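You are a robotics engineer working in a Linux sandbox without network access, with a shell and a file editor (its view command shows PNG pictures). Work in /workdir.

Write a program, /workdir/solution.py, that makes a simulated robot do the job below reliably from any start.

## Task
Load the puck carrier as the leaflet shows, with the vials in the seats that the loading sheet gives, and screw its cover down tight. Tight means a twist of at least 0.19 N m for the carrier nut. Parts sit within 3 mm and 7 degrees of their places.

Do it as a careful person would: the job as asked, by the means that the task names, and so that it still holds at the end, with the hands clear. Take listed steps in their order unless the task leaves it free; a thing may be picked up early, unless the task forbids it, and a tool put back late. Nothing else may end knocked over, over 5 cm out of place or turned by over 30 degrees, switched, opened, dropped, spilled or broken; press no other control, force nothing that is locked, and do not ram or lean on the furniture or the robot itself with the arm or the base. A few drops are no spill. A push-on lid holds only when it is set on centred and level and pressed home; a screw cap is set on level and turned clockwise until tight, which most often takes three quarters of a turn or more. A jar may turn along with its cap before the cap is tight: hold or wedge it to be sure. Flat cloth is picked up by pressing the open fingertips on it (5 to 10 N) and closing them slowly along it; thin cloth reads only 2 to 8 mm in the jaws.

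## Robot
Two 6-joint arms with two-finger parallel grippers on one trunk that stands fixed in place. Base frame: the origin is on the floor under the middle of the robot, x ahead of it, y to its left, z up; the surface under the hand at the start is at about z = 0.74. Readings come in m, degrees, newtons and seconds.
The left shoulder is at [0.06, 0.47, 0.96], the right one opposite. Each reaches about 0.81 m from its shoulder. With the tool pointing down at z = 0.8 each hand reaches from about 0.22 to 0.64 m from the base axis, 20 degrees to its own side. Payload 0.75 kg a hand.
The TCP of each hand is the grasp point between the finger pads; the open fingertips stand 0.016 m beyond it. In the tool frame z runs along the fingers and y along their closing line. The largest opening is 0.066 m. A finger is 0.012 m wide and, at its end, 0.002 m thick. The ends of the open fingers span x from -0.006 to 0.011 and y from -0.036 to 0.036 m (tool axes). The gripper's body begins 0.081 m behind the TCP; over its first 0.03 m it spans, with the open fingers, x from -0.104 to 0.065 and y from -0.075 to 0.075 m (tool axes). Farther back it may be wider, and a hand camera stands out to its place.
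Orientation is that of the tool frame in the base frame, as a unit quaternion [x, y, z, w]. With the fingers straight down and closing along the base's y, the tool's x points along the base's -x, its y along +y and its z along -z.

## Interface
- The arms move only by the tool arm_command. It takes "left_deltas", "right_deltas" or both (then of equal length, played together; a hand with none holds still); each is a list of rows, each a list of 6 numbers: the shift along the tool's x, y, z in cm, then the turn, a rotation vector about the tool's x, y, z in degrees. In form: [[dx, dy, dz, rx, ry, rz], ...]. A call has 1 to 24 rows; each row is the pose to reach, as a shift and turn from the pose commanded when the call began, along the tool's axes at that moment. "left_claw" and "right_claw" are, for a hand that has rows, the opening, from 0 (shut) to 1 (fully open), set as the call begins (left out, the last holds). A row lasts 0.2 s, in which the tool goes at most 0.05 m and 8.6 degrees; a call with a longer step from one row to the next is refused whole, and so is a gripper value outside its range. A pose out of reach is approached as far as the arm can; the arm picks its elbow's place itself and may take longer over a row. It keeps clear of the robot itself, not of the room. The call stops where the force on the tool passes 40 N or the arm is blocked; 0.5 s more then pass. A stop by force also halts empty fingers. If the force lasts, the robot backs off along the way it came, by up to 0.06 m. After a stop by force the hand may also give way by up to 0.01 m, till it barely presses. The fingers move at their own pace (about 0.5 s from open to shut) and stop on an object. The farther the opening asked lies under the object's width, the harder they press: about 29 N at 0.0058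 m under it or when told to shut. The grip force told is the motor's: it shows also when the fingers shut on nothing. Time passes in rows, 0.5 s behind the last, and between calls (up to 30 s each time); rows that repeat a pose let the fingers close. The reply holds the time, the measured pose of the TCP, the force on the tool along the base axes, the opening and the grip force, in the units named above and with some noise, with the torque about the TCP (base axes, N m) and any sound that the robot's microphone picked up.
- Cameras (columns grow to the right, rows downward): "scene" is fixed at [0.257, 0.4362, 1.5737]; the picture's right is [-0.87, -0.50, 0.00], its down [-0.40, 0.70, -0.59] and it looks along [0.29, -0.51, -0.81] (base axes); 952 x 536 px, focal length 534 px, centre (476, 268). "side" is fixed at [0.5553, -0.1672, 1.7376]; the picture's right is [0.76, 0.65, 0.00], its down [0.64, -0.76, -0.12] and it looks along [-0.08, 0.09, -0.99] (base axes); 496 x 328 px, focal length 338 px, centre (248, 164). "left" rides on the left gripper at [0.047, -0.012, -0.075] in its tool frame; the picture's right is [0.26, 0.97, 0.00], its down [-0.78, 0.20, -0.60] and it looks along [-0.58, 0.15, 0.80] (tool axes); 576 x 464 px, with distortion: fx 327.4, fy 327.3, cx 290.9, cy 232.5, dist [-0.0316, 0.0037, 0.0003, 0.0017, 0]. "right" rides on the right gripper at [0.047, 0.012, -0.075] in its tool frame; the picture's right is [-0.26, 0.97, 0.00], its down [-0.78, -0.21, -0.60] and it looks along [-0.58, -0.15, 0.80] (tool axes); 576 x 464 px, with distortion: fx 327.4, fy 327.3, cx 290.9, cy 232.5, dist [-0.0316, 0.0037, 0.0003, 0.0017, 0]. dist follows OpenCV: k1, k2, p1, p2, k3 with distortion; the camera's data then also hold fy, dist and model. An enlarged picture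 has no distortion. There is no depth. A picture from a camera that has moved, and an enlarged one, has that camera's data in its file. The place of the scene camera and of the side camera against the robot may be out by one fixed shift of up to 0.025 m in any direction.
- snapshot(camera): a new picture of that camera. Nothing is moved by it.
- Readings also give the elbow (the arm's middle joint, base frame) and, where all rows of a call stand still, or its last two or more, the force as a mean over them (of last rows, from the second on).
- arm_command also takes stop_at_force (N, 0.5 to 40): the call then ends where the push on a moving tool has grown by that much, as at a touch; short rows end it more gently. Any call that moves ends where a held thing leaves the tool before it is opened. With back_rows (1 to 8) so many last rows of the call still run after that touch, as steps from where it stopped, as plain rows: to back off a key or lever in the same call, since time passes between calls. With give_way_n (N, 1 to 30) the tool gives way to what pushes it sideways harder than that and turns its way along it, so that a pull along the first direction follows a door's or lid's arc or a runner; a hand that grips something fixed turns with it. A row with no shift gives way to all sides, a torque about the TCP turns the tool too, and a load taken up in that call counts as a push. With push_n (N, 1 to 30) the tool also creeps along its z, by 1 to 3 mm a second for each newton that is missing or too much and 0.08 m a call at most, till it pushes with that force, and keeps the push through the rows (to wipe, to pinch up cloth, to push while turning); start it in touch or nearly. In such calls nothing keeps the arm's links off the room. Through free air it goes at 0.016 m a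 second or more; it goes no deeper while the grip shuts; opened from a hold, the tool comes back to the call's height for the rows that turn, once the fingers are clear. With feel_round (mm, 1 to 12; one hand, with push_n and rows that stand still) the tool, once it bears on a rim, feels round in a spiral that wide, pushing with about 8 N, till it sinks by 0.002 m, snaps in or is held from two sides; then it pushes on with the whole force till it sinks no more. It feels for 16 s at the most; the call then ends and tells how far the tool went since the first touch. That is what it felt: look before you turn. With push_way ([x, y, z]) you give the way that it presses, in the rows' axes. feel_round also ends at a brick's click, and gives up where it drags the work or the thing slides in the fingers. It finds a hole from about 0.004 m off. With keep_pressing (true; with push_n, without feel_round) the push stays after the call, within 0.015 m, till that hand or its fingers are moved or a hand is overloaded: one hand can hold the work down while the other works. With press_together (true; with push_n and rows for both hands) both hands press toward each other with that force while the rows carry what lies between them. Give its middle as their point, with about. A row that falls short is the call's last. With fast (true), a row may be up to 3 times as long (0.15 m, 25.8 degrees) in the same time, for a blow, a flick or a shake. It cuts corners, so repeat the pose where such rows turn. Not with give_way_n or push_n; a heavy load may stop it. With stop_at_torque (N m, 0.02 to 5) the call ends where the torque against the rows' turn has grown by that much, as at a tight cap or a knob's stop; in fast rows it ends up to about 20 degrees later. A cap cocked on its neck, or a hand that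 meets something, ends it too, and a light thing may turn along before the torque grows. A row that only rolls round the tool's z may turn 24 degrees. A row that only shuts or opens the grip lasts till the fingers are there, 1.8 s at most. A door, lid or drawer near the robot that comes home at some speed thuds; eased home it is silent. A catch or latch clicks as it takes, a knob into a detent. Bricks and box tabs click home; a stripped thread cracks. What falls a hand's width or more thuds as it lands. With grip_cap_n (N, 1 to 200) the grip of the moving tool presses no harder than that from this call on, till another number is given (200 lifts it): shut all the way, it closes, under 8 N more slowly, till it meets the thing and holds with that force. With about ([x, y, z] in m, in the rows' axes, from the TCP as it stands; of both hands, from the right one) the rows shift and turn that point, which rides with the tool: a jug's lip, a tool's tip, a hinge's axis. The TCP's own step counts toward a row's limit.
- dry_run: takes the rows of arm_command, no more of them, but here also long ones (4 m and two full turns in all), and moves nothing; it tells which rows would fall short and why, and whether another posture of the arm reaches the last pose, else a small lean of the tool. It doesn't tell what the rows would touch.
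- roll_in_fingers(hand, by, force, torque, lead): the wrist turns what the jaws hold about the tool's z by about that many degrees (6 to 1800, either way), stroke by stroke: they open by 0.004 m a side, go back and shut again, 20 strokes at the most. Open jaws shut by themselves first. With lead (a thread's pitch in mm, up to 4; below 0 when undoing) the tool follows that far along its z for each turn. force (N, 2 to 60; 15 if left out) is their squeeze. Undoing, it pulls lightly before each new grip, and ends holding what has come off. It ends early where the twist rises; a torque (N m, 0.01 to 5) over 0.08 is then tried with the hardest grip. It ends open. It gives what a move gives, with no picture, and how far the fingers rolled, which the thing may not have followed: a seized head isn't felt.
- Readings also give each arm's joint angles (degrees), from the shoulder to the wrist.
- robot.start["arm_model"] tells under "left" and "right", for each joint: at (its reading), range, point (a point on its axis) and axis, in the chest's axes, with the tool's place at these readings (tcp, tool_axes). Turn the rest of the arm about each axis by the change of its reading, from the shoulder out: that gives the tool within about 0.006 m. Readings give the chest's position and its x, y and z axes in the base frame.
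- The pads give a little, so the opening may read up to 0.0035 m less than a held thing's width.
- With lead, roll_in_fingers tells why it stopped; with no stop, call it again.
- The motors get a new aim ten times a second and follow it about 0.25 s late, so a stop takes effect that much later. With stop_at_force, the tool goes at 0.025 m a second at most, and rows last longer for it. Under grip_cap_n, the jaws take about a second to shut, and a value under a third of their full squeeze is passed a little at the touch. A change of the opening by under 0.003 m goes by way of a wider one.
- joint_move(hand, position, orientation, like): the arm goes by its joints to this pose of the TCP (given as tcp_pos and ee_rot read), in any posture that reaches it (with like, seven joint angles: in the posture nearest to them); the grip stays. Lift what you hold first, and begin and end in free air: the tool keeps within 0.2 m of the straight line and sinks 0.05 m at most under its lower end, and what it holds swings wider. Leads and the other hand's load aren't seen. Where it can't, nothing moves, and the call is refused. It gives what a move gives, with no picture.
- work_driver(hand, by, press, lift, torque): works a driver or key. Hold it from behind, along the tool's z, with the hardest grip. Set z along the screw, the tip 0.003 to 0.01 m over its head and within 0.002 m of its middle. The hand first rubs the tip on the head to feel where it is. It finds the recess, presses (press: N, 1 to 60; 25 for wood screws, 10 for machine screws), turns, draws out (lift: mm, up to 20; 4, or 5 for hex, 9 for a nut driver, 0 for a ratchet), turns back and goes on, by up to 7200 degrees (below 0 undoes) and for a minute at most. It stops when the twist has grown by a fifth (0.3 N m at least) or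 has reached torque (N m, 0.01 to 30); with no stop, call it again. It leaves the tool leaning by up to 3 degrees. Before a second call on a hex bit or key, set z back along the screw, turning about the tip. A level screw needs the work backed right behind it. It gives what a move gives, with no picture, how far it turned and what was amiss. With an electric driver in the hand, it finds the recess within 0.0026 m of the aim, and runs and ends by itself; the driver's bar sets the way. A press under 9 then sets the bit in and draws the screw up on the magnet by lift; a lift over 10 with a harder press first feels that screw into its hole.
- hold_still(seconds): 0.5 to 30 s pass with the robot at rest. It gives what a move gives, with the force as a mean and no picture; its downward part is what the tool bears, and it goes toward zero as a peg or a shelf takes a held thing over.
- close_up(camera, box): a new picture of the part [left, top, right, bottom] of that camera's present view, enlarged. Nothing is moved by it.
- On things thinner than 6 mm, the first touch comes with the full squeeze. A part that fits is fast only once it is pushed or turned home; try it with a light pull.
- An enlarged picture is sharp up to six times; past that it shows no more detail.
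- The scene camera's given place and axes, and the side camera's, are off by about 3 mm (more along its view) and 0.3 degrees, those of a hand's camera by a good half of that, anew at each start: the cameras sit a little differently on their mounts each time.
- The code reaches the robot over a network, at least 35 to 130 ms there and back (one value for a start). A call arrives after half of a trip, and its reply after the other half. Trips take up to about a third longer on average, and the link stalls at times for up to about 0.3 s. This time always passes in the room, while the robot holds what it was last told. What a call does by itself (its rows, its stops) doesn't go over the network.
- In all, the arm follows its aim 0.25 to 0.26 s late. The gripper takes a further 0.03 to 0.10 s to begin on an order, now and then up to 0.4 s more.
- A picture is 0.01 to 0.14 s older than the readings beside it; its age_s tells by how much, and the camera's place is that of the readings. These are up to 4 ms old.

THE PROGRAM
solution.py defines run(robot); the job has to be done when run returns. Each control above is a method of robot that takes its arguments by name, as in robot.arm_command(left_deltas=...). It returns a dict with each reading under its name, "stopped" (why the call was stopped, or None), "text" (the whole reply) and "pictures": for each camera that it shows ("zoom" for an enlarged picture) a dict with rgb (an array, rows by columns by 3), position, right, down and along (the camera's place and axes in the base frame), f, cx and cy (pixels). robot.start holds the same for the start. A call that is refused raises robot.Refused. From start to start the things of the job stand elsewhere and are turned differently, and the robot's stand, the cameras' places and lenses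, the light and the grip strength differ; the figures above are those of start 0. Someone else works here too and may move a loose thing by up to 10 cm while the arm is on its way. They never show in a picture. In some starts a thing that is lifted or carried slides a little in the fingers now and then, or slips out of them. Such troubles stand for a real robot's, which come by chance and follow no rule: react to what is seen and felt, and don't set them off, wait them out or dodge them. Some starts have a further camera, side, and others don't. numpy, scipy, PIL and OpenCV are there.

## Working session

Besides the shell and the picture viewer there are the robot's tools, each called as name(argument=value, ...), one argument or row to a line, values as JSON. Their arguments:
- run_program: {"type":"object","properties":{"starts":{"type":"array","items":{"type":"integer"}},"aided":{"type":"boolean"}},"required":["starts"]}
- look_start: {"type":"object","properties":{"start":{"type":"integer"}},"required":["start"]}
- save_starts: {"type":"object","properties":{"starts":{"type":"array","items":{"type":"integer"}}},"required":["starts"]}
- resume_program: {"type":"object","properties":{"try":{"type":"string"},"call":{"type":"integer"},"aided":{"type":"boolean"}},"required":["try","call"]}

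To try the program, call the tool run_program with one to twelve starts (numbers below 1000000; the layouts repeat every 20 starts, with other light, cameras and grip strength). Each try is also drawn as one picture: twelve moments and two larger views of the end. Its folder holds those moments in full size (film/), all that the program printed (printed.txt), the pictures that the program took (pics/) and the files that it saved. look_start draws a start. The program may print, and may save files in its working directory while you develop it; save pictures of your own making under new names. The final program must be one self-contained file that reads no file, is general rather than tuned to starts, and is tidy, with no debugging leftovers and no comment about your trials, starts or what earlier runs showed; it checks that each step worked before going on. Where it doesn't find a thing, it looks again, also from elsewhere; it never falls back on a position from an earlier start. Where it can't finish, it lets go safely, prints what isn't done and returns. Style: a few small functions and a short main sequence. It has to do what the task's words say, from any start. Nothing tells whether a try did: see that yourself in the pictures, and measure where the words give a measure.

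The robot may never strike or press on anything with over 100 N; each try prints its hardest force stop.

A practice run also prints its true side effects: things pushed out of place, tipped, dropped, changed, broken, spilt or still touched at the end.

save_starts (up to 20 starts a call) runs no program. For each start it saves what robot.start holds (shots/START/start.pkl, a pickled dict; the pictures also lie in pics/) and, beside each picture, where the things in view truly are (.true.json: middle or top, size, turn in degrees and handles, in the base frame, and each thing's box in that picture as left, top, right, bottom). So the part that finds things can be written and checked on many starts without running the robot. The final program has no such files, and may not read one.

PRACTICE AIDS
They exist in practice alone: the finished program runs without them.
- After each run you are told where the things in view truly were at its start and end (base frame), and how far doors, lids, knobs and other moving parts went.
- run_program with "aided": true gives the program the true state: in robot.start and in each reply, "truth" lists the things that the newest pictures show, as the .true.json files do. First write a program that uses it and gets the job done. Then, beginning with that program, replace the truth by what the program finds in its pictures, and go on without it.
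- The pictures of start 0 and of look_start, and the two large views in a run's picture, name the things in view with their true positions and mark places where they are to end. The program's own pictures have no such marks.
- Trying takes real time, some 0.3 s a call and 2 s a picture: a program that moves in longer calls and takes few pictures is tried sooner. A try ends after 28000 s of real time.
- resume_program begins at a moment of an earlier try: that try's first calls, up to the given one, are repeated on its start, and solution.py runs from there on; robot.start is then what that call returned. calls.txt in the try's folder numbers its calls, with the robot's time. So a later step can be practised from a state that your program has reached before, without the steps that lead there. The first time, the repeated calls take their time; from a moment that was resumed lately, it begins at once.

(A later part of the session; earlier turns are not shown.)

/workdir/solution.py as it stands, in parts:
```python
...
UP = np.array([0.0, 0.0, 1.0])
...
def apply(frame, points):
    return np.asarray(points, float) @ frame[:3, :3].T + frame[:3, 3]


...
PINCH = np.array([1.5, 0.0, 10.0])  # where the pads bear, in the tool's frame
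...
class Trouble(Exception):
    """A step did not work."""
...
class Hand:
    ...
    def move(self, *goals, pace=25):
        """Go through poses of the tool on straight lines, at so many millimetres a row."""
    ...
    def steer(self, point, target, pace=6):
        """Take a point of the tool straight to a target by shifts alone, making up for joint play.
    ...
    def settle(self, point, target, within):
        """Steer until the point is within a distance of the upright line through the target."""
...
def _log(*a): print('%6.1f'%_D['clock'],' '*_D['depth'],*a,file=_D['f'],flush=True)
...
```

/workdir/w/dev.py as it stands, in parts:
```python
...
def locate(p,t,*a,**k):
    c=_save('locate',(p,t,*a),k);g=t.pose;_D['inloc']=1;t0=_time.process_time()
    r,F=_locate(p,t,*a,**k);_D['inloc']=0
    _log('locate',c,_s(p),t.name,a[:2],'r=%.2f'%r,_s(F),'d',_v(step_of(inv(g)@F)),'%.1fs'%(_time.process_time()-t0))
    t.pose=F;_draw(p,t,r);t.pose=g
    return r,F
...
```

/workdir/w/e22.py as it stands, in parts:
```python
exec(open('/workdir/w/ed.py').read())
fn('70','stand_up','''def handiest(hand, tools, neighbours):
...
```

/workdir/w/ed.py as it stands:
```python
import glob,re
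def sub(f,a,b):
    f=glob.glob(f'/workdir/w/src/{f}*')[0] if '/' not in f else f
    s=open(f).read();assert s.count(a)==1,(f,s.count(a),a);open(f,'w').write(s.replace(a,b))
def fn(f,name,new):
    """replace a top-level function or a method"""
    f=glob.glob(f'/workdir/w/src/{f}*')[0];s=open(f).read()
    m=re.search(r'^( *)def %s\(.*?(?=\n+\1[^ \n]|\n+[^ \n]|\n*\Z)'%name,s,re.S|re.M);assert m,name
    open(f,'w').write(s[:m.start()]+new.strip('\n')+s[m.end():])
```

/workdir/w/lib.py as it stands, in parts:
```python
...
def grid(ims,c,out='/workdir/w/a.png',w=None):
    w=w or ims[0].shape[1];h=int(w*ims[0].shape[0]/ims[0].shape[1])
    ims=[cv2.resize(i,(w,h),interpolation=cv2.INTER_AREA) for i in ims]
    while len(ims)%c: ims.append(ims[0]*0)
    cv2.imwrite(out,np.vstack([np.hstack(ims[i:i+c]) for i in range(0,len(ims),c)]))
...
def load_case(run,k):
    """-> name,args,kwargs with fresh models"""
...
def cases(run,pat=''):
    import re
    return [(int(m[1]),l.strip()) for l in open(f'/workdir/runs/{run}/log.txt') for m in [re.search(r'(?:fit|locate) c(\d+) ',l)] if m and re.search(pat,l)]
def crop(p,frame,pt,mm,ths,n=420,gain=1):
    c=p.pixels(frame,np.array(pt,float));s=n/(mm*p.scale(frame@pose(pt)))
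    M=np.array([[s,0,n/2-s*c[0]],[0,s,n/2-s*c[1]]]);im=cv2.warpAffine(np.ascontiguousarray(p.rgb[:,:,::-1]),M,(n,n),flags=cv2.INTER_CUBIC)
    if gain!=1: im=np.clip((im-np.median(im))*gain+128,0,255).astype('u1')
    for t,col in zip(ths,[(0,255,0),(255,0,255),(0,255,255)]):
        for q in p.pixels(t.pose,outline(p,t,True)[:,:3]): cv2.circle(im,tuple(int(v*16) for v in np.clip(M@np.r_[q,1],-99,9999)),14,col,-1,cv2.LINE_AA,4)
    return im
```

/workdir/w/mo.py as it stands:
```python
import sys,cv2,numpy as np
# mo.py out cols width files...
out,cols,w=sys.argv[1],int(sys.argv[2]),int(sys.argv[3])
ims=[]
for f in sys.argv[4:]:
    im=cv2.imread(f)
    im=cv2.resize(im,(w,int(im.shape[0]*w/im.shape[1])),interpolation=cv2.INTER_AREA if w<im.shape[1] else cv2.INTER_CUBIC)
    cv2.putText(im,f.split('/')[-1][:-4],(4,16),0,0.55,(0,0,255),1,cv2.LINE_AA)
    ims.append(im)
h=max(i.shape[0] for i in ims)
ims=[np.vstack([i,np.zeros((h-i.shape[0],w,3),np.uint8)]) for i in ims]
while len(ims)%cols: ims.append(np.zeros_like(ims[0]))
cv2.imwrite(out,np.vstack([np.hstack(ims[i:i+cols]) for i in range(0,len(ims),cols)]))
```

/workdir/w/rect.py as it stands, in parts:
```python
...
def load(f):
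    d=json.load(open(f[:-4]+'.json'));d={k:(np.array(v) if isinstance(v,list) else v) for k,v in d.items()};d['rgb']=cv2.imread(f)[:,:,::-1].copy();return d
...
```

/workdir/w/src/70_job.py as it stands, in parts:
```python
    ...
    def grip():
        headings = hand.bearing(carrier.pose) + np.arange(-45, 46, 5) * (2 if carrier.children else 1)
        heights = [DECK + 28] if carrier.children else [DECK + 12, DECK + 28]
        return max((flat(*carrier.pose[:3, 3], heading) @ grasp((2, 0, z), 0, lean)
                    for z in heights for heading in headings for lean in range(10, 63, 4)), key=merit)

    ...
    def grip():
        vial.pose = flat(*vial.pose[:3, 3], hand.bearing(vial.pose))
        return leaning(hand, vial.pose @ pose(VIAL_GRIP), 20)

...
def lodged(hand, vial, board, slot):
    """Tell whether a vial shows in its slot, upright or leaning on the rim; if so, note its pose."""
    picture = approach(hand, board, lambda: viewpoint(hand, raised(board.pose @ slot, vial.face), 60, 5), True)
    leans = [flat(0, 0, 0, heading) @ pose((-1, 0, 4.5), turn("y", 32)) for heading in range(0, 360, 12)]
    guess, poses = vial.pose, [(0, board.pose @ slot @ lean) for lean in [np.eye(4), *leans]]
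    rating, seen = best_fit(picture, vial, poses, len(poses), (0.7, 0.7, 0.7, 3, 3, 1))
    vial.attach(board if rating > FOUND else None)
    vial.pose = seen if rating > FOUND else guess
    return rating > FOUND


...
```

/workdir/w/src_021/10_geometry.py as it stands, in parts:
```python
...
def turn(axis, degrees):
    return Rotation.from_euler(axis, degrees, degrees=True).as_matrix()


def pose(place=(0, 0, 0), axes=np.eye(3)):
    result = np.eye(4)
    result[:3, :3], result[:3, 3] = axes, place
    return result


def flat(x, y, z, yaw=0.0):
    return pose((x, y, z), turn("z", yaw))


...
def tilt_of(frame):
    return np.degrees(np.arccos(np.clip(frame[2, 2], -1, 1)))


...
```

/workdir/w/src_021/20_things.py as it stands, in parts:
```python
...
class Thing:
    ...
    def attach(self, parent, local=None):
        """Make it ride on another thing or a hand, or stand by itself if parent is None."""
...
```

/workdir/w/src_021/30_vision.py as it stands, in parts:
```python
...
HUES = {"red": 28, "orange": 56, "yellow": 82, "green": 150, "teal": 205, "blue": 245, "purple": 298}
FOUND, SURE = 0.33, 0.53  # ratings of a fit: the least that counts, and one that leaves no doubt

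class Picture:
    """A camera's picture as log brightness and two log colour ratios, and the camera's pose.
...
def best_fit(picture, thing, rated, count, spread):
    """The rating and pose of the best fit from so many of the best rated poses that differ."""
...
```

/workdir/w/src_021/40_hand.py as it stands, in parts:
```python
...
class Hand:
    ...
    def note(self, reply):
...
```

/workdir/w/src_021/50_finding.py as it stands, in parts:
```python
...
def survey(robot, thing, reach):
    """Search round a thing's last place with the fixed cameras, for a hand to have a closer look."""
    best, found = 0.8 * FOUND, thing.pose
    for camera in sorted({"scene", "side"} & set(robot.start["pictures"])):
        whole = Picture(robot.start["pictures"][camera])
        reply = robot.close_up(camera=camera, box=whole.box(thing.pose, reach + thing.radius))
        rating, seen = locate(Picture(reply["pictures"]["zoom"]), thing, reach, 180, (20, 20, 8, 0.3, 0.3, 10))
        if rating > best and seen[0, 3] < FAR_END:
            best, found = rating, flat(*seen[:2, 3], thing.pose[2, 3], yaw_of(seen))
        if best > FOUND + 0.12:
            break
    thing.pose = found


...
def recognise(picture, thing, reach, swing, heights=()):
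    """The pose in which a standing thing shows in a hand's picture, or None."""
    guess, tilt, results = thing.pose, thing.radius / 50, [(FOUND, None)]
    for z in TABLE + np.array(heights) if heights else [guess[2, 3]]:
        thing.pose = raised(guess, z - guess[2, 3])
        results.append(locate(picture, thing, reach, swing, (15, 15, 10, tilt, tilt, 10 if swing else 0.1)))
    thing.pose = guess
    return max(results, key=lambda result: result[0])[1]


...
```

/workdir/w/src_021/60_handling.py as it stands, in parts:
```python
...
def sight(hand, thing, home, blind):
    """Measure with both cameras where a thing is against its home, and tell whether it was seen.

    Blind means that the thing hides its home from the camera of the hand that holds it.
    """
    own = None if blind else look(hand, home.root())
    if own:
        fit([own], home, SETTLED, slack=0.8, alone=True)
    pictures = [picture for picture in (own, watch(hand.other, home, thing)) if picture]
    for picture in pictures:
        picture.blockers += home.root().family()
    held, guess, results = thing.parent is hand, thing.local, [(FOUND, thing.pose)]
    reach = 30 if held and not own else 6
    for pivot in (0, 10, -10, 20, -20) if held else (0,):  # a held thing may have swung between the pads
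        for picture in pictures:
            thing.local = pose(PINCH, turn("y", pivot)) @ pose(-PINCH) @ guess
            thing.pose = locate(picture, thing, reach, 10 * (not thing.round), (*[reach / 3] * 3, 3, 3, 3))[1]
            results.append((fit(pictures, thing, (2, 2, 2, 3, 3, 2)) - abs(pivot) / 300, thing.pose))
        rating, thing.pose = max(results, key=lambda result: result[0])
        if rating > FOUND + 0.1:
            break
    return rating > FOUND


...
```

run_program(
  starts=[1,2],
  aided=true,
)

```text
start 1: the program ran to its end; ended at 505 s after 350 calls; force stops 0; side effects: none; picture: runs/022_start1/film.png
truly, at the start (base frame, m): puck carrier middle [0.538, -0.048, 0.779], turned -91.0 degrees; orange vial puck middle [0.475, 0.179, 0.763], turned 92.0 degrees; teal vial puck middle [0.459, 0.298, 0.763], turned -76.0 degrees; red sample vial middle [0.596, -0.269, 0.763], turned 91.0 degrees; yellow sample vial middle [0.545, -0.194, 0.763], turned 91.0 degrees; blue sample vial middle [0.548, -0.346, 0.763], turned 91.0 degrees; green sample vial middle [0.595, -0.193, 0.763], turned 91.0 degrees; black sample vial middle [0.546, -0.27, 0.763], turned 91.0 degrees; green sample vial middle [0.547, -0.308, 0.763], turned 91.0 degrees; blue sample vial middle [0.598, -0.345, 0.763], turned 91.0 degrees; red sample vial middle [0.546, -0.232, 0.763], turned 91.0 degrees; yellow sample vial middle [0.597, -0.307, 0.763], turned 91.0 degrees; carrier cover middle [0.594, 0.255, 0.763], turned -82.0 degrees; carrier nut middle [0.521, 0.246, 0.76], turned 98.0 degrees; vial board middle [0.511, -0.271, 0.746], turned -89.0 degrees; puck board middle [0.526, 0.246, 0.75], turned -82.0 degrees
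truly, at the end (base frame, m): puck carrier middle [0.319, 0.022, 0.779], turned -155.0 degrees; orange vial puck middle [0.361, 0.041, 0.763], turned 24.0 degrees; teal vial puck middle [0.279, 0.004, 0.763], turned -156.0 degrees; red sample vial middle [0.596, -0.269, 0.763], turned 91.0 degrees; yellow sample vial middle [0.545, -0.194, 0.763], turned 91.0 degrees; blue sample vial middle [0.536, -0.339, 0.758], turned -84.0 degrees; green sample vial middle [0.595, -0.193, 0.763], turned 91.0 degrees; blue sample vial middle [0.598, -0.345, 0.763], turned 91.0 degrees; red sample vial middle [0.546, -0.232, 0.763], turned 91.0 degrees; yellow sample vial middle [0.597, -0.307, 0.763], turned 91.0 degrees; carrier cover middle [0.594, 0.255, 0.763], turned -82.0 degrees; carrier nut middle [0.521, 0.246, 0.76], turned 98.0 degrees; vial board middle [0.511, -0.271, 0.746], turned -89.0 degrees; puck board middle [0.526, 0.246, 0.75], turned -82.0 degrees; purple sample vial middle [0.596, -0.231, 0.763], turned 91.0 degrees
Trouble: test drop blue vial 4.
Trouble: the hand does not get to the blue vial.
Trouble: the hand does not get to the blue vial.
Trouble: the hand does not get to the blue vial.
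Trouble: the fingers missed the blue vial.
Trouble: the fingers missed the blue vial.
Trouble: the fingers missed the blue vial.
Trouble: the fingers missed the blue vial.
Giving up, since a step fails again and again. Not done: vials, cover, nut.

start 2: the program ran to its end; ended at 1033 s after 795 calls; force stops 0; side effects: none; picture: runs/022_start2/film.png
truly, at the start (base frame, m): puck carrier middle [0.534, -0.035, 0.779], turned -110.0 degrees; orange vial puck middle [0.486, 0.158, 0.763], turned 99.0 degrees; teal vial puck middle [0.455, 0.274, 0.763], turned -69.0 degrees; red sample vial middle [0.635, -0.286, 0.763], turned 87.0 degrees; yellow sample vial middle [0.589, -0.208, 0.763], turned 87.0 degrees; blue sample vial middle [0.581, -0.36, 0.763], turned 87.0 degrees; green sample vial middle [0.639, -0.211, 0.763], turned 87.0 degrees; black sample vial middle [0.585, -0.284, 0.763], turned 87.0 degrees; green sample vial middle [0.583, -0.322, 0.763], turned 87.0 degrees; blue sample vial middle [0.631, -0.362, 0.763], turned 87.0 degrees; red sample vial middle [0.587, -0.246, 0.763], turned 87.0 degrees; yellow sample vial middle [0.633, -0.324, 0.763], turned 87.0 degrees; carrier cover middle [0.595, 0.249, 0.763], turned -75.0 degrees; carrier nut middle [0.524, 0.23, 0.76], turned 105.0 degrees; vial board middle [0.55, -0.282, 0.746], turned -93.0 degrees; purple sample vial middle [0.637, -0.248, 0.763], turned 87.0 degrees
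truly, at the end (base frame, m): puck carrier middle [0.313, 0.006, 0.779], turned -69.0 degrees; orange vial puck middle [0.298, 0.048, 0.763], turned 112.0 degrees; teal vial puck middle [0.329, -0.035, 0.763], turned -70.0 degrees; red sample vial middle [0.634, -0.287, 0.763], turned 87.0 degrees; yellow sample vial middle [0.308, -0.036, 0.778], turned -95.0 degrees; blue sample vial middle [0.345, -0.022, 0.778], turned 103.0 degrees; green sample vial middle [0.638, -0.211, 0.763], turned 87.0 degrees; black sample vial middle [0.584, -0.284, 0.763], turned 87.0 degrees; green sample vial middle [0.322, -0.015, 0.778], turned 121.0 degrees; blue sample vial middle [0.645, -0.361, 0.758], turned 106.0 degrees; red sample vial middle [0.323, -0.055, 0.778], turned 86.0 degrees; yellow sample vial middle [0.632, -0.325, 0.763], turned 87.0 degrees; carrier cover middle [0.595, 0.249, 0.763], turned -75.0 degrees; carrier nut middle [0.524, 0.23, 0.76], turned 105.0 degrees; puck board middle [0.529, 0.231, 0.75], turned -75.0 degrees; vial board middle [0.549, -0.282, 0.746], turned -93.0 degrees
Trouble: test drop blue vial 4.
Trouble: test drop green vial 9.
Trouble: test drop yellow vial 5.
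Trouble: test drop red vial 14.
Trouble: test drop blue vial 6.
Trouble: the hand does not get to the blue vial.
Trouble: the fingers missed the blue vial.
Trouble: the fingers missed the blue vial.
Trouble: the fingers missed the blue vial.
Trouble: the fingers missed the blue vial.
Trouble: the fingers missed the blue vial.
Trouble: the fingers missed the blue vial.
Giving up, since a step fails again and again. Not done: vials, cover, nut.
```

```bash
cd /workdir; cat w/lg.sh; grep -n '!!' runs/022_start*/log.txt | cut -c1-150; W=170 w/lg.sh 022_start1 200 420 'locate|fit c|!!|lodged|stand_up|retrieve|pick_up|set_down|-> [TF]' | sed -n '/DROP/,$p' | head -60
```

```text
#!/bin/bash
# lg.sh run t0 t1 [pattern]
awk -v a=$2 -v b=${3:-99999} '$1>=a && $1<=b' /workdir/runs/$1/log.txt | grep -v " settle \| push \| -> \[\| sight \| -> True\| take_hold \| let_go \| approach " | grep -E "${4:-.}" | sed 's/  */ /g; s/ [0-9.]*s$//; s/-0\.0/0/g; s/\.0\b//g' | cut -c1-${W:-150}
runs/022_start1/log.txt:409: 253.7    !! DROP blue vial 4 11
runs/022_start1/log.txt:412: 255.8    !! Trouble('test drop blue vial 4')
runs/022_start1/log.txt:488: 297.6       !! Trouble('the hand does not get to the blue vial')
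runs/022_start1/log.txt:561: 331.0       !! Trouble('the hand does not get to the blue vial')
runs/022_start1/log.txt:634: 364.2       !! Trouble('the hand does not get to the blue vial')
runs/022_start1/log.txt:711: 397.7      !! Trouble('the fingers missed the blue vial')
runs/022_start1/log.txt:784: 429.8      !! Trouble('the fingers missed the blue vial')
runs/022_start1/log.txt:858: 462.7      !! Trouble('the fingers missed the blue vial')
runs/022_start1/log.txt:930: 493.3      !! Trouble('the fingers missed the blue vial')
runs/022_start1/log.txt:931: 493.3   !! Trouble('a step fails again and again')
runs/022_start2/log.txt:526: 275.0    !! DROP blue vial 4 90
runs/022_start2/log.txt:529: 277.3    !! Trouble('test drop blue vial 4')
runs/022_start2/log.txt:794: 446.8    !! DROP green vial 9 151
runs/022_start2/log.txt:797: 448.8    !! Trouble('test drop green vial 9')
runs/022_start2/log.txt:1055: 541.4    !! DROP yellow vial 5 328
runs/022_start2/log.txt:1058: 543.4    !! Trouble('test drop yellow vial 5')
runs/022_start2/log.txt:1312: 708.5    !! DROP red vial 14 69
runs/022_start2/log.txt:1315: 710.4    !! Trouble('test drop red vial 14')
runs/022_start2/log.txt:1488: 785.5    !! DROP blue vial 6 213
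runs/022_start2/log.txt:1491: 787.5    !! Trouble('test drop blue vial 6')
runs/022_start2/log.txt:1572: 838.8       !! Trouble('the hand does not get to the blue vial')
runs/022_start2/log.txt:1643: 868.0      !! Trouble('the fingers missed the blue vial')
runs/022_start2/log.txt:1711: 897.3      !! Trouble('the fingers missed the blue vial')
runs/022_start2/log.txt:1779: 927.3      !! Trouble('the fingers missed the blue vial')
runs/022_start2/log.txt:1850: 959.1      !! Trouble('the fingers missed the blue vial')
runs/022_start2/log.txt:1922: 991.2      !! Trouble('the fingers missed the blue vial')
runs/022_start2/log.txt:1990:1020.4      !! Trouble('the fingers missed the blue vial')
runs/022_start2/log.txt:1991:1020.4   !! Trouble('a step fails again and again')
 253.7 !! DROP blue vial 4 11
 255.8 !! Trouble('test drop blue vial 4')
 274.8 locate c123 P48 carrier (40, 12) r=0.72 [320.9 20.7 740.3 -151.1 0.3] d [-2.1 2.4 -3.6 0.3 -0.1 3.2]
 274.8 retrieve_vial right blue vial vial board [76 35 3 0 0] carrier
 274.8 lodged right blue vial vial board [76 35 3 0 0]
 279.9 locate c124 P49 vial board (20, 6) r=0.57 [506.1 -272.1 740.1 -83.8 0.7] d [1.1 3.5 2.7 0.5 0.4 -1.6]
 281.3 locate c125 P50 vial board (20, 6) r=0.58 [504.9 -272.8 739.2 -83.8 0.2] d [0 -0.5 -0.5 -0.2 -0.1 0]
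 281.3 fit c126 (P50) blue vial r=0.05 d [-1 -0.2 0 1.3 -3.5 0]
 281.3 fit c127 (P50) blue vial r=0.02 d [-0.1 0 -0.1 0.4 -1.3 0]
 281.3 fit c128 (P50) blue vial r=0.02 d [-0.1 0 -0.1 0 -0.7 0]
 281.3 fit c129 (P50) blue vial r=0.02 d [0.1 -0.1 0.1 0.7 0.8 0]
 281.3 fit c130 (P50) blue vial r=0.01 d [0.2 -0.1 0.3 2 2.2 0]
 281.3 fit c131 (P50) blue vial r=0.01 d [0 0 0.1 -0.1 0.2 0]
 281.3 fit c132 (P50) blue vial r=0.01 d [0 -0.2 -0.1 0 -0.5 0]
 281.3 fit c133 (P50) blue vial r=0.02 d [0.1 -0.2 0.2 -0.9 0.6 0]
 281.3 fit c134 (P50) blue vial r=0.02 d [-0.1 0.3 -0.3 -0.4 -0.9 0]
 281.3 fit c135 (P50) blue vial r=0.03 d [0 1 -0.1 -2.5 -0.3 0]
 281.3 fit c136 (P50) blue vial r=0.02 d [0.2 0.6 0.1 0.2 0.3 0]
 281.3 fit c137 (P50) blue vial r=0.02 d [0.3 0.5 0.2 -0.2 0.6 0]
 281.3 fit c138 (P50) blue vial r=0.02 d [0.3 0.4 0.2 -1.5 0.6 0]
 281.3 fit c139 (P50) blue vial r=0.02 d [0.2 0.1 0.2 0.5 0.1 0]
 281.3 fit c140 (P50) blue vial r=0.02 d [0.1 -0.2 0.2 0.9 -0.3 0]
 281.3 fit c141 (P50) blue vial r=0.01 d [-0.1 -0.1 0 -0.6 -1.5 0]
 281.3 fit c142 (P50) blue vial r=0.02 d [0.3 0 0.2 -0.2 -0.2 0]
 281.3 fit c143 (P50) blue vial r=0.03 d [0.5 0 0.3 -0.7 2.1 0]
 281.3 fit c144 (P50) blue vial r=0.03 d [0.5 -0.3 0.3 1.4 1.4 0]
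 281.3 fit c145 (P50) blue vial r=0.02 d [0.1 -0.4 0.2 2 -1.1 0]
 281.3 fit c146 (P50) blue vial r=0.01 d [0.1 0 0 0.1 0.8 0]
 281.3 fit c147 (P50) blue vial r=0.02 d [0.2 0.3 0 -3.8 2.5 0]
 281.3 fit c148 (P50) blue vial r=0.04 d [-0.1 0 0 -2.9 -0.1 0]
 281.3 fit c149 (P50) blue vial r=0.07 d [-0.1 -0.6 0 0.6 -0.1 0]
 281.3 fit c150 (P50) blue vial r=0.04 d [-0.2 0.1 0 1 -0.4 0]
 281.3 fit c151 (P50) blue vial r=0.01 d [0 -0.1 0 0.8 0.1 0]
 281.3 fit c152 (P50) blue vial r=0.01 d [0 0 0 0 -0.6 0]
 281.3 fit c153 (P50) blue vial r=0.02 d [0 0.3 0.1 -1.6 0.4 0]
 281.3 fit c154 (P50) blue vial r=0.02 d [0 -0.2 -0.1 1.3 -0.2 0]
 281.3 fit c155 (P50) blue vial r=0.02 d [0.1 0 0.1 -0.4 1 0]
 281.3 fit c156 (P50) blue vial r=0.02 d [0 0 -0.1 0.2 -0.5 0]
 281.3 -> False
 283.5 locate c157 P51 blue vial (15, 0) r=0.13 [535.5 -344 742.4 14.2 0] d [-18.1 2.8 -3.6 0 0 0]
 283.5 locate c158 P51 blue vial (15, 0) r=0.34 [578.9 -340.8 763.4 14.2 0] d [24.8 -4.8 -0.6 0 0 0]
 283.5 pick_up right blue vial True
 286.1 locate c160 P52 blue vial (20, 6) r=0.20 [572.2 -341.1 769.6 14 0] d [-6.6 1.3 6.1 0 0 0]
 288.6 locate c161 P53 blue vial (40, 12) r=0.38 [584.2 -341.5 764.2 14 3] d [4.9 -2 0.8 -0.5 -3 0]
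 291.4 locate c162 P54 blue vial (20, 6) r=0.33 [583.2 -340.6 753 7.7 0] d [5.8 0 -8.8 0 0 -6.2]
 293.6 locate c163 P55 blue vial (40, 12) r=0.40 [577.6 -342 759.8 1.9 0] d [0 0.1 -1.9 0 0 -12]
 296.2 locate c164 P56 blue vial (20, 6) r=0.38 [584.3 -341 751.9 4.8 0] d [6.8 -0.7 -8 0 0 -9]
 297.6 locate c165 P57 blue vial (20, 6) r=0.00 [595.6 -339.4 739.3 14.5 0] d [11.3 -1.1 -12.5 0 0 0.7]
 297.6 !! Trouble('the hand does not get to the blue vial')
 309.8 locate c166 P58 carrier (40, 12) r=0.71 [315.3 12.3 736.9 -150.9 3.5] d [9.5 5.3 -3.7 1.8 -3 0.2]
 309.8 retrieve_vial right blue vial vial board [76 35 3 0 0] carrier
 309.8 lodged right blue vial vial board [76 35 3 0 0]
 314.9 locate c167 P59 vial board (20, 6) r=0.57 [506.2 -271.5 740.6 -83.9 0.8] d [-0.9 1.1 1.2 0.5 0.6 -0.1]
 316.1 locate c168 P60 vial board (20, 6) r=0.57 [505.2 -272.9 739.1 -83.9 0.2] d [0.4 -0.4 -0.7 -0.1 -0.1 0]
 316.1 fit c169 (P60) blue vial r=0.06 d [-1 -0.2 0 1.4 -3.6 0]
 316.1 fit c170 (P60) blue vial r=0.02 d [-0.2 -0.1 -0.2 0.7 -2 0]
 316.1 fit c171 (P60) blue vial r=0.02 d [-0.1 0.1 0 -1.2 -1.1 0]
 316.1 fit c172 (P60) blue vial r=0.02 d [0 0 0 0.3 0.2 0]
 316.1 fit c173 (P60) blue vial r=0.01 d [0.2 -0.1 0.4 1.2 2.4 0]
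 316.1 fit c174 (P60) blue vial r=0.01 d [0 0 0.1 0.5 0.5 0]
```

```bash
cd /workdir && W=150 w/lg.sh 022_start2 270 870 'locate.*vial |!!|lodged|stand_up|pick_up|set_down|put_in|-> [TF]' | grep -v 'vial board\|(6, 0)' | sed 's/ d \[.*//' | head -120
```

```text
 275 !! DROP blue vial 4 90
 277.3 !! Trouble('test drop blue vial 4')
 302 -> False
 304.4 locate c188 P61 blue vial (15, 0) r=0.07 [573.9 -372.1 743.5 11.3 0]
 304.4 locate c189 P61 blue vial (15, 0) r=0.09 [599.3 -367.8 765.2 11.3 0]
 304.4 locate c190 P62 blue vial (110, 0) r=0.05 [574.5 -362.7 745 11.3 0]
 307.2 locate c191 P63 blue vial (15, 0) r=0.04 [574.4 -372.4 745.6 11.3 0]
 307.2 locate c192 P63 blue vial (15, 0) r=0.05 [583.1 -339.7 762.3 11.3 0]
 307.2 locate c193 P64 blue vial (110, 0) r=0.30 [506.7 -332.8 755.8 11.3 3]
 307.2 stand_up right blue vial (carrier,yellow vial,red vial,black vial,green vial,green vial,purple vial,red vial,yellow vial,blue vial)
 310.5 locate c194 P65 fallen blue vial (40, 12) r=0.32 [575.9 -384.8 759.5 -8.1 0]
 310.5 locate c195 P66 fallen blue vial (120, 180) r=0.59 [575.3 -388.2 753.3 80 0.2]
 310.5 locate c196 P66 fallen blue vial (120, 180) r=0.59 [574.5 -388.2 754.8 80 0.4]
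 310.5 pick_up right fallen blue vial True
 319.9 locate c197 P67 fallen blue vial (20, 6) r=0.69 [576.4 -385.2 750.5 80.7 0.5]
 321.1 locate c198 P68 fallen blue vial (20, 6) r=0.68 [576.4 -385.2 751.1 80.7 0.5]
 329.9 set_down right fallen blue vial
 344.4 pick_up right fallen blue vial False
 348 locate c199 P69 fallen blue vial (40, 12) r=0.55 [507.9 -281 751.1 82.1 0]
 352.2 locate c200 P70 fallen blue vial (20, 6) r=0.61 [515.4 -283.2 754.6 83 0.1]
 353.2 locate c201 P71 fallen blue vial (20, 6) r=0.69 [515.8 -283.7 754.9 83.2 0.1]
 354.2 locate c202 P72 fallen blue vial (20, 6) r=0.65 [515.2 -283.6 755.6 83.7 0.1]
 367.6 set_down right blue vial
 385.8 pick_up right blue vial True
 390.6 locate c204 P73 blue vial (20, 6) r=0.56 [518 -274.6 749.6 22.5 0]
 391.6 locate c205 P74 blue vial (20, 6) r=0.54 [517.9 -275 750.7 15.7 0]
 392.5 locate c206 P75 blue vial (20, 6) r=0.55 [517.8 -274.8 750.1 18.2 0]
 411.2 put_in right blue vial teal puck [-6.5 20 6 130.1 0] ([0 0 16])
 428.9 pick_up right green vial True
 446.8 !! DROP green vial 9 151
 448.8 !! Trouble('test drop green vial 9')
 467.4 pick_up right green vial True
 488.1 put_in right green vial teal puck [-21 0 6 132 0] ([0 0 16])
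 490.4 -> False
 495 -> False
 522.6 pick_up right yellow vial True
 541.4 !! DROP yellow vial 5 328
 543.4 !! Trouble('test drop yellow vial 5')
 558.8 -> False
 561.2 locate c423 P111 yellow vial (15, 0) r=0.03 [596.5 -220.1 741.8 26.2 0]
 561.2 locate c424 P111 yellow vial (15, 0) r=0.05 [609.9 -209.3 769.8 26.2 0]
 561.2 locate c425 P112 yellow vial (110, 0) r=0.02 [597.9 -213.3 746 26.2 0]
 564.6 locate c426 P113 yellow vial (15, 0) r=0.05 [590.6 -232.4 739 26.2 0]
 564.6 locate c427 P113 yellow vial (15, 0) r=0.04 [588.8 -210.4 761 26.2 0]
 564.6 locate c428 P114 yellow vial (110, 0) r=0.03 [588.4 -216.8 744.8 26.2 0]
 564.6 stand_up right yellow vial (carrier,red vial,black vial,green vial,blue vial,green vial,purple vial,red vial,yellow vial,blue vial)
 568 locate c429 P115 fallen yellow vial (40, 12) r=0.26 [577.2 -186.3 745 -2.4 3]
 568 locate c430 P116 fallen yellow vial (120, 180) r=0.62 [574.1 -189 752.4 -50.4 0.2]
 568 locate c431 P116 fallen yellow vial (120, 180) r=0.62 [573.9 -189.1 753.1 -50.6 0.3]
 568 pick_up right fallen yellow vial True
 578.1 locate c432 P117 fallen yellow vial (20, 6) r=0.64 [573.1 -189.8 754.2 -50.1 0]
 579.2 locate c433 P118 fallen yellow vial (20, 6) r=0.63 [573.2 -189.8 754.9 -50.1 0]
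 588.9 set_down right fallen yellow vial
 610.2 pick_up right fallen yellow vial False
 616.6 locate c434 P119 fallen yellow vial (40, 12) r=0.61 [508.6 -281.6 750.1 82.9 0]
 620.8 locate c435 P120 fallen yellow vial (20, 6) r=0.60 [514.6 -280.2 753.5 85.5 0.1]
 621.8 locate c436 P121 fallen yellow vial (20, 6) r=0.62 [513.4 -279.8 754.3 85.2 0.1]
 635.2 set_down right yellow vial
 651.1 pick_up right yellow vial True
 654.7 locate c438 P122 yellow vial (20, 6) r=0.60 [514 -280.2 748.9 17.9 0]
 655.6 locate c439 P123 yellow vial (20, 6) r=0.56 [514.1 -280.5 749.3 14.1 0]
 669.7 put_in right yellow vial teal puck [-6.5 -20 6 131.9 0] ([0 0 16])
 687.8 pick_up right red vial True
 708.5 !! DROP red vial 14 69
 710.4 !! Trouble('test drop red vial 14')
 727.9 -> False
 730 locate c511 P138 red vial (15, 0) r=0.66 [597.4 -235.1 744.8 22.5 0]
 730 locate c512 P138 red vial (15, 0) r=0.67 [597.3 -235.1 745 22.5 0]
 730 pick_up right red vial True
 732.1 locate c514 P139 red vial (20, 6) r=0.70 [594.6 -236.2 749.8 23.6 0]
 733.1 locate c515 P140 red vial (20, 6) r=0.62 [595.2 -237.3 749.8 29.5 0]
 750.8 put_in right red vial teal puck [17 -12.3 6 99.2 0] ([0 0 16])
 767.5 pick_up right blue vial True
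 785.5 !! DROP blue vial 6 213
 787.5 !! Trouble('test drop blue vial 6')
 806.5 -> False
 808.8 locate c587 P155 blue vial (15, 0) r=0.25 [638.1 -364.2 752.6 10.5 0]
 808.8 locate c588 P155 blue vial (15, 0) r=0.34 [624.3 -366.8 765.6 10.5 0]
 808.8 pick_up right blue vial True
 811 locate c590 P156 blue vial (20, 6) r=0.18 [629.2 -365.5 760.5 4.3 0]
 813.2 locate c591 P157 blue vial (40, 12) r=0.30 [624.1 -366.9 766.7 10.4 0]
 813.2 locate c592 P158 blue vial (120, 180) r=0.30 [625.1 -365.4 770.6 -79.7 0]
 825.8 locate c593 P159 blue vial (130, 180) r=0.25 [634.1 -293.5 762.4 -23.5 0.1]
 825.8 locate c594 P160 blue vial (130, 180) r=0.21 [636.9 -340.1 764.6 -79.6 0]
 831.2 locate c595 P161 blue vial (40, 12) r=0.38 [637.1 -366.4 758.2 -1.6 0]
 834 locate c596 P162 blue vial (20, 6) r=0.26 [638 -364.9 751.7 16.2 0]
 836.1 locate c597 P163 blue vial (40, 12) r=0.36 [636 -364.6 761.9 -1.9 3]
 838.8 locate c598 P164 blue vial (20, 6) r=0.19 [634.6 -363.9 749.6 10.4 0]
 838.8 !! Trouble('the hand does not get to the blue vial')
 857.3 pick_up right blue vial True
 868 !! Trouble('the fingers missed the blue vial')
```

```bash
cd /workdir && python3 w/mo.py w/a.png 3 560 runs/022_start1/ov/0{50,51,53}.jpg
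```

```text
(no output)
```

View /workdir/w/a.png

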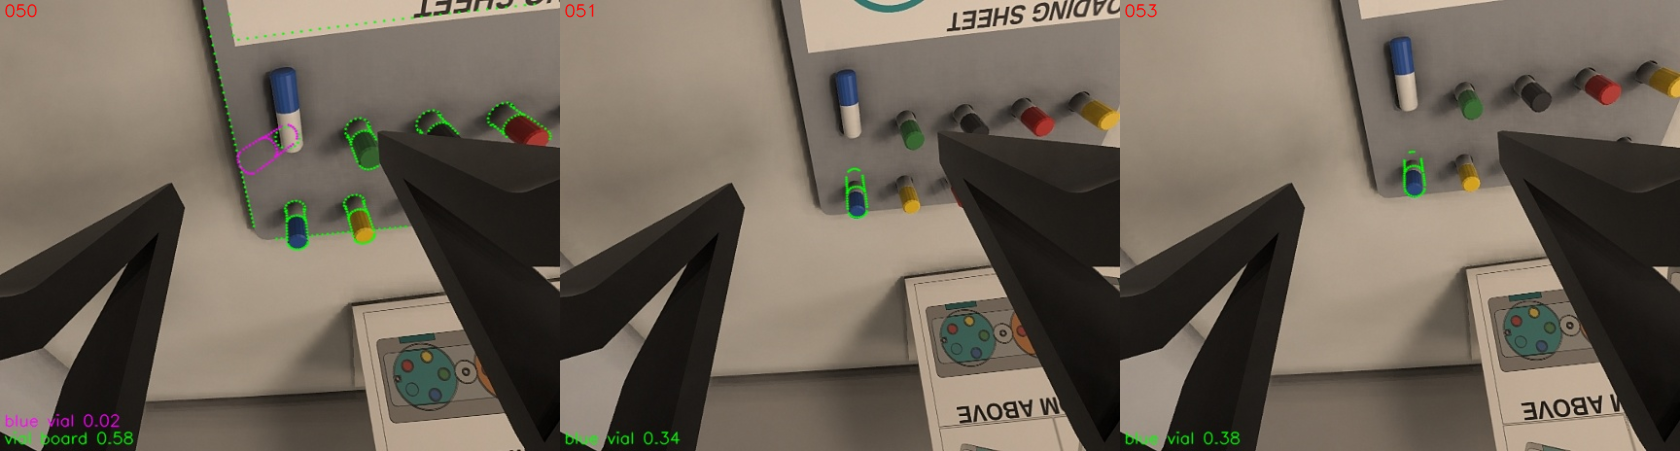

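```bash
cd /workdir && for r in 022_start1 022_start2; do awk '/lodged/{m=0;on=1} on&&/ fit c/{split($0,a,"r=");v=substr(a[2],1,4)+0; if(v>m){m=v;l=$0}} on&&/-> (True|False)/{print l; on=0}' runs/$r/log.txt | sed 's/  */ /g'; done; grep -h "fit c.* vial r=" runs/019_start*/log.txt | sed 's/.*) //' | awk '{split($3,a,"=");n[$1]++;s[$1]+=a[2]; if(a[2]<0.45)l[$1]++} END{for(k in n)print k,n[k],s[k]/n[k],l[k]}'; W=150 w/lg.sh 022_start2 467 523 'offset|-> |!!|sits|steer' | head -50
```

```text
 281.3 fit c149 (P50) blue vial r=0.07 d [-0.1 -0.6 0.0 0.6 -0.1 -0.0]
 316.1 fit c192 (P60) blue vial r=0.08 d [-0.1 -0.6 0.0 1.1 -0.2 -0.0]
 349.0 fit c234 (P69) blue vial r=0.08 d [-0.0 -0.5 0.0 0.4 -0.2 -0.0]
 382.0 fit c276 (P78) blue vial r=0.08 d [-0.0 -0.6 -0.0 0.4 -0.2 -0.0]
 416.7 fit c293 (P85) blue vial r=0.06 d [-0.9 -0.1 -0.0 0.5 -3.7 -0.0]
 448.9 fit c353 (P90) blue vial r=0.06 d [-0.3 -0.1 -0.0 -0.9 -1.6 -0.0]
 481.4 fit c392 (P95) blue vial r=0.13 d [-0.6 0.9 0.0 -4.7 -2.3 -0.0]
 302.0 fit c186 (P60) blue vial r=0.19 d [-0.4 0.2 -0.1 0.0 0.6 0.0]
 467.4 fit c248 (P90) green vial r=0.37 d [-0.5 -0.3 0.1 0.2 -6.7 -0.0]
 558.8 fit c414 (P110) yellow vial r=0.17 d [-0.5 -0.6 0.0 -0.8 1.2 0.0]
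 727.9 fit c492 (P137) red vial r=0.25 d [-0.2 -0.4 0.0 -4.4 2.4 0.0]
 806.5 fit c566 (P154) blue vial r=0.32 d [-0.0 -0.3 -0.4 1.3 -3.0 0.0]
 857.3 fit c614 (P168) blue vial r=0.39 d [-0.3 -0.8 -0.4 4.9 -3.2 0.0]
 887.5 fit c649 (P172) blue vial r=0.37 d [-0.3 -0.9 -0.4 4.7 -4.0 -0.0]
 916.7 fit c684 (P176) blue vial r=0.36 d [-0.2 -0.5 -0.4 4.4 -4.1 0.0]
 946.6 fit c719 (P180) blue vial r=0.35 d [-0.2 -0.5 -0.4 4.3 -4.2 -0.0]
 978.3 fit c754 (P184) blue vial r=0.34 d [-0.2 -0.5 -0.4 3.7 -4.5 -0.0]
1010.4 fit c789 (P188) blue vial r=0.35 d [-0.2 -0.5 -0.4 4.5 -4.1 -0.0]
red 142 0.572254 15
yellow 134 0.616791 7
black 62 0.580323 6
green 127 0.611339 4
blue 136 0.578235 18
 472.1 claw call#373 28 -> 27.8 0.1
 473.6 steer [-0.3 -1 -5.8] left [-0.6 0.6 -2.4] F [1 0.9 1.2] w 27.8 pl 32 72 47
 474.6 steer [-0.6 0.6 -11.4] left [-0.4 1 -0.6] F [0.4 0.3 1] w 27.8 pl 32 72 47
 475.6 steer [-0.4 1 -7.6] left [0.2 1.5 0.6] F [2 0.1 1.2] w 27.8 pl 32 72 47
 476.4 steer [0.2 1.5 0] left [0.1 -1.2 0.1] F [-3 -1.1 1.2] w 27.8 pl 32 72 47
 477.2 steer [0.1 -1.2 0] left [0.2 -0.9 0] F [-3.4 -1.1 0.9] w 27.8 pl 33 72 47
 478.1 claw call#380 0 -> 10.4 31.5
 480.9 steer [0 0 40] left [0.8 0.8 0.2] F [-0.1 0.5 -1.7] w 10.3 pl 33 72 47
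 490.4 offset right green vial teal puck [-21 0 25 132 0] False
 490.4 -> False
 495 -> False
 507.1 steer [-2 1.4 -7.3] left [1.1 -0.5 -0.4] F [0.5 -0.1 1.3] w 10.3 pl 31 72 47
 507.1 offset right green vial teal puck [-21 0 25 132 0] False
 509.3 steer [3.7 0.6 -7.4] left [0.7 -1.7 0.3] F [-1.7 -2.9 -0.1] w 10.3 pl 33 72 47
 510.1 steer [0.7 -1.7 0] left [-1.4 0.1 -0.4] F [-1.3 -1.8 -0.6] w 10.3 pl 33 72 47
 510.9 steer [-1.4 0.1 -0.1] left [-0.1 0.2 0.1] F [0.6 2.1 -1.2] w 10.3 pl 34 72 47
 510.9 offset right green vial teal puck [-21 0 25 132 0] False
 513 steer [-0.6 0.4 0] left [0.4 0.2 0.1] F [-0.9 -2.1 -0.3] w 10.3 pl 34 72 47
 513.8 steer [0.4 0.1 -3.5] left [-0.2 -2.2 -0.9] F [0.1 0.9 1.4] w 10.3 pl 34 72 47
 514.5 steer [-0.2 -2.2 -3.5] left [-0.4 0.7 1.3] F [0.5 1 1.2] w 10.3 pl 34 72 47
 514.5 offset right green vial teal puck [-21 0 22 132 0] False
 517.6 steer [0.5 0.2 -17.4] left [-0.6 -0.9 -8.2] F [-3.8 -6 13.8] w 10.3 pl 34 72 47
 519.4 claw call#411 17.3 -> 17.4 0
 521.6 steer [0 0 45] left [-0.8 -0.5 3.3] F [-0.8 -0.1 -2.7] w 17.5 pl 34 72 47
 522.6 claw call#413 66 -> 65.9 0.1
 522.6 sits right green vial teal puck [-21 0 6 132 0]
```

```bash
cd /workdir && cat w/t14.py; python3 w/t14.py 022_start2 248 492 566 614 2>&1 | tail
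```

```text
exec(open('/workdir/w/lib.py').read())
ims=[]
run=sys.argv[1]
for k in map(int,sys.argv[2:]):
    n,a,kw=load_case(run,k)
    ps,t=a[:2];r=fit(*a,**kw)
    g=t.pose
    for p in ps:
        ims.append(crop(p,t.pose,(0,0,t.face/2),max(70,3*t.radius),[t],n=390))
        t.pose=g;print(k,r,p.id,len(outline(p,t)),fit([p],t,(.1,)*6,slack=.5));t.pose=g
grid(ims,4)
248 0.36807215137214927 90 54 0.3711345591042505
492 0.24824044740400908 137 61 0.24880969632749472
566 0.31763888973836746 154 60 0.31500257754819955
614 0.3865869977203799 168 62 0.38318628271193256
```

View /workdir/w/a.png

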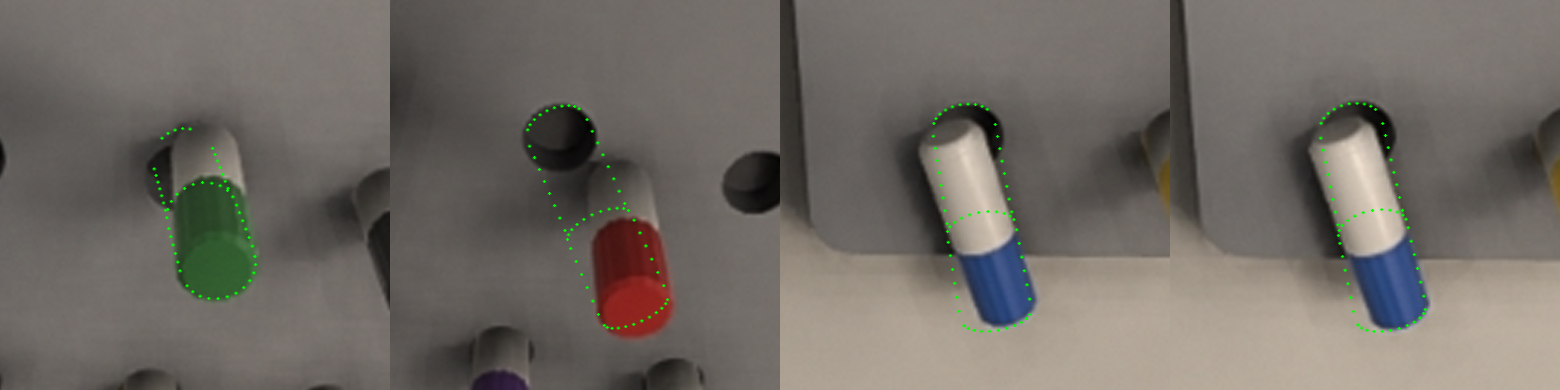

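```bash
cd /workdir && python3 - <<'EOF'
exec(open('/workdir/w/ed.py').read())
sub('30','FOUND, SURE = 0.33, 0.53  # ratings of a fit: the least that counts, and one that leaves no doubt','FOUND, GOOD, SURE = 0.33, 0.44, 0.53  # ratings of a fit, from the least that counts to one that leaves no doubt')
sub('50','best > FOUND + 0.12','best > GOOD')
sub('60','rating > FOUND + 0.1','rating > GOOD')
sub('50','[(FOUND, None)]','[(GOOD if thing.twins else FOUND, None)]')
sub('70','''    vial.attach(board if rating > FOUND else None)
    vial.pose = seen if rating > FOUND else guess
    return rating > FOUND''','''    vial.attach(board if rating > GOOD else None)
    vial.pose = seen if rating > GOOD else guess
    return rating > GOOD''')
sub('70','''    rating, seen = best_fit(picture, vial, poses''','''    vial.attach(board)
    rating, seen = best_fit(picture, vial, poses''')
EOF
cat > w/t17.py <<'EOF'
exec(open('/workdir/w/lib.py').read())
import json
leans = [flat(0, 0, 0, heading) @ pose((-1, 0, 4.5), turn("y", 32)) for heading in range(0, 360, 12)]
ims=[]
def test(p,board):
    for v in list(board.children):
        slot=v.local.copy()
        poses=[(0, board.pose @ slot @ lean) for lean in [np.eye(4), *leans]]
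        r,seen=best_fit(p,v,poses,len(poses),(0.7,0.7,0.7,3,3,1))
        v.pose=seen;print('%s %.2f %.0f |'%(v.name[:-5],r,tilt_of(v.local)),end=' ')
        if tilt_of(v.local)>12: ims.append(crop(p,v.pose,(0,0,20),70,[v],n=300))
        v.local=slot
    print()
for run in('021_start1','021_start2'):
    k=cases(run,'vial board')[-1][0]
    for k,_ in cases(run,'vial board'):
        n,a,kw=load_case(run,k)
        if len(a[1].children)==10: break
    p,board=a[:2];h=p.hands[0]
    f=sorted(glob.glob(f'runs/{run}/pics/*right.json'))[-1];d=json.load(open(f));d['rgb']=cv2.imread(f[:-4]+'png')[:,:,::-1]
    calls=pickle.load(open(f'runs/{run}/calls.pkl','rb'));i=max(i for i,c in enumerate(calls) if c[0]=='snapshot');h.note(calls[i-1][2]);h.children=[]
    p=Picture(d,(h,));r,F=locate(p,board,40,12,(15,15,10,3,3,10));board.pose=F;print(r);test(p,board)
for run,k in(('022_start1',125),):
    n,a,kw=load_case(run,k);r,F=locate(*a,**kw);a[1].pose=F;test(*a[:2])
grid(ims,4)
EOF
python3 w/t17.py
```

```text
0.5532077212737492
yellow 0.57 3 | red 0.67 3 | black 0.58 34 | Traceback (most recent call last):
  File "/workdir/w/t17.py", line 22, in <module>
    p=Picture(d,(h,));r,F=locate(p,board,40,12,(15,15,10,3,3,10));board.pose=F;print(r);test(p,board)
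                                                                                        ~~~~^^^^^^^^^
  File "/workdir/w/t17.py", line 11, in test
    if tilt_of(v.local)>12: ims.append(crop(p,v.pose,(0,0,20),70,[v],n=300))
                                       ~~~~^^^^^^^^^^^^^^^^^^^^^^^^^^^^^^^^
  File "<string>", line 51, in crop
AttributeError: 'Picture' object has no attribute 'rgb'
```

```bash
cd /workdir && sed -i "s/p=Picture(d,(h,));/p=Picture(d,(h,));p.rgb=d['rgb'];/" w/t17.py && python3 w/t17.py
```

```text
0.5532077212737492
yellow 0.57 3 | red 0.67 3 | black 0.58 34 | green 0.65 2 | blue 0.63 3 | green 0.61 1 | purple 0.59 1 | red 0.65 2 | yellow 0.51 2 | blue 0.62 2 | 
0.5124614756300372
yellow 0.51 2 | red 0.59 38 | black 0.64 3 | green 0.61 6 | blue 0.66 5 | green 0.58 1 | purple 0.59 2 | red 0.56 2 | yellow 0.53 2 | blue 0.56 1 | 
yellow 0.00 0 | red 0.67 0 | black 0.47 0 | green 0.69 1 | green 0.00 0 | purple 0.00 0 | red 0.03 31 | yellow 0.59 1 | blue 0.71 1 | 
```

```bash
cd /workdir && sed -i 's/turn("y", 32)/turn("y", 35)/' w/src/70_job.py && cat > w/x_slip.py <<'EOF'
_pu=pick_up;_cnt=Counter();_vs=[]
def pick_up(hand,thing,grip,known=False):
    _pu(hand,thing,grip,known)
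    kind=thing.name.split()[-1]
    if thing.name.startswith('fallen'): return
    if kind=='vial' and thing not in _vs: _vs.append(thing)
    _cnt[id(thing)]+=1
    if _cnt[id(thing)]>dict(puck=1,cover=1,nut=4,vial=int(len(_vs)<=3))[kind]: return
    if kind=='vial':
        a=[20,-80,170][len(_vs)-1];foot=thing.pose[:3,3]-UP*40
        R=turn('z',a)@turn('y',27)@turn('z',-a)
        hand.move(pose(foot+UP*25,R@thing.pose[:3,:3])@inv(thing.local))
        hand.settle(thing.local[:3,3],foot+UP*16,1);hand.settle(thing.local[:3,3],foot+UP*9,1)
    _log('!! DROP',thing.name);hand.grip(hand.opening+8);hand.steer(PINCH,apply(hand.pose,PINCH)+UP*30);hand.grip(0)
    raise Trouble('test drop %s'%(thing.name))
EOF
w/build.sh; cat w/x_slip.py >> solution.py
```

```text
(no output)
```

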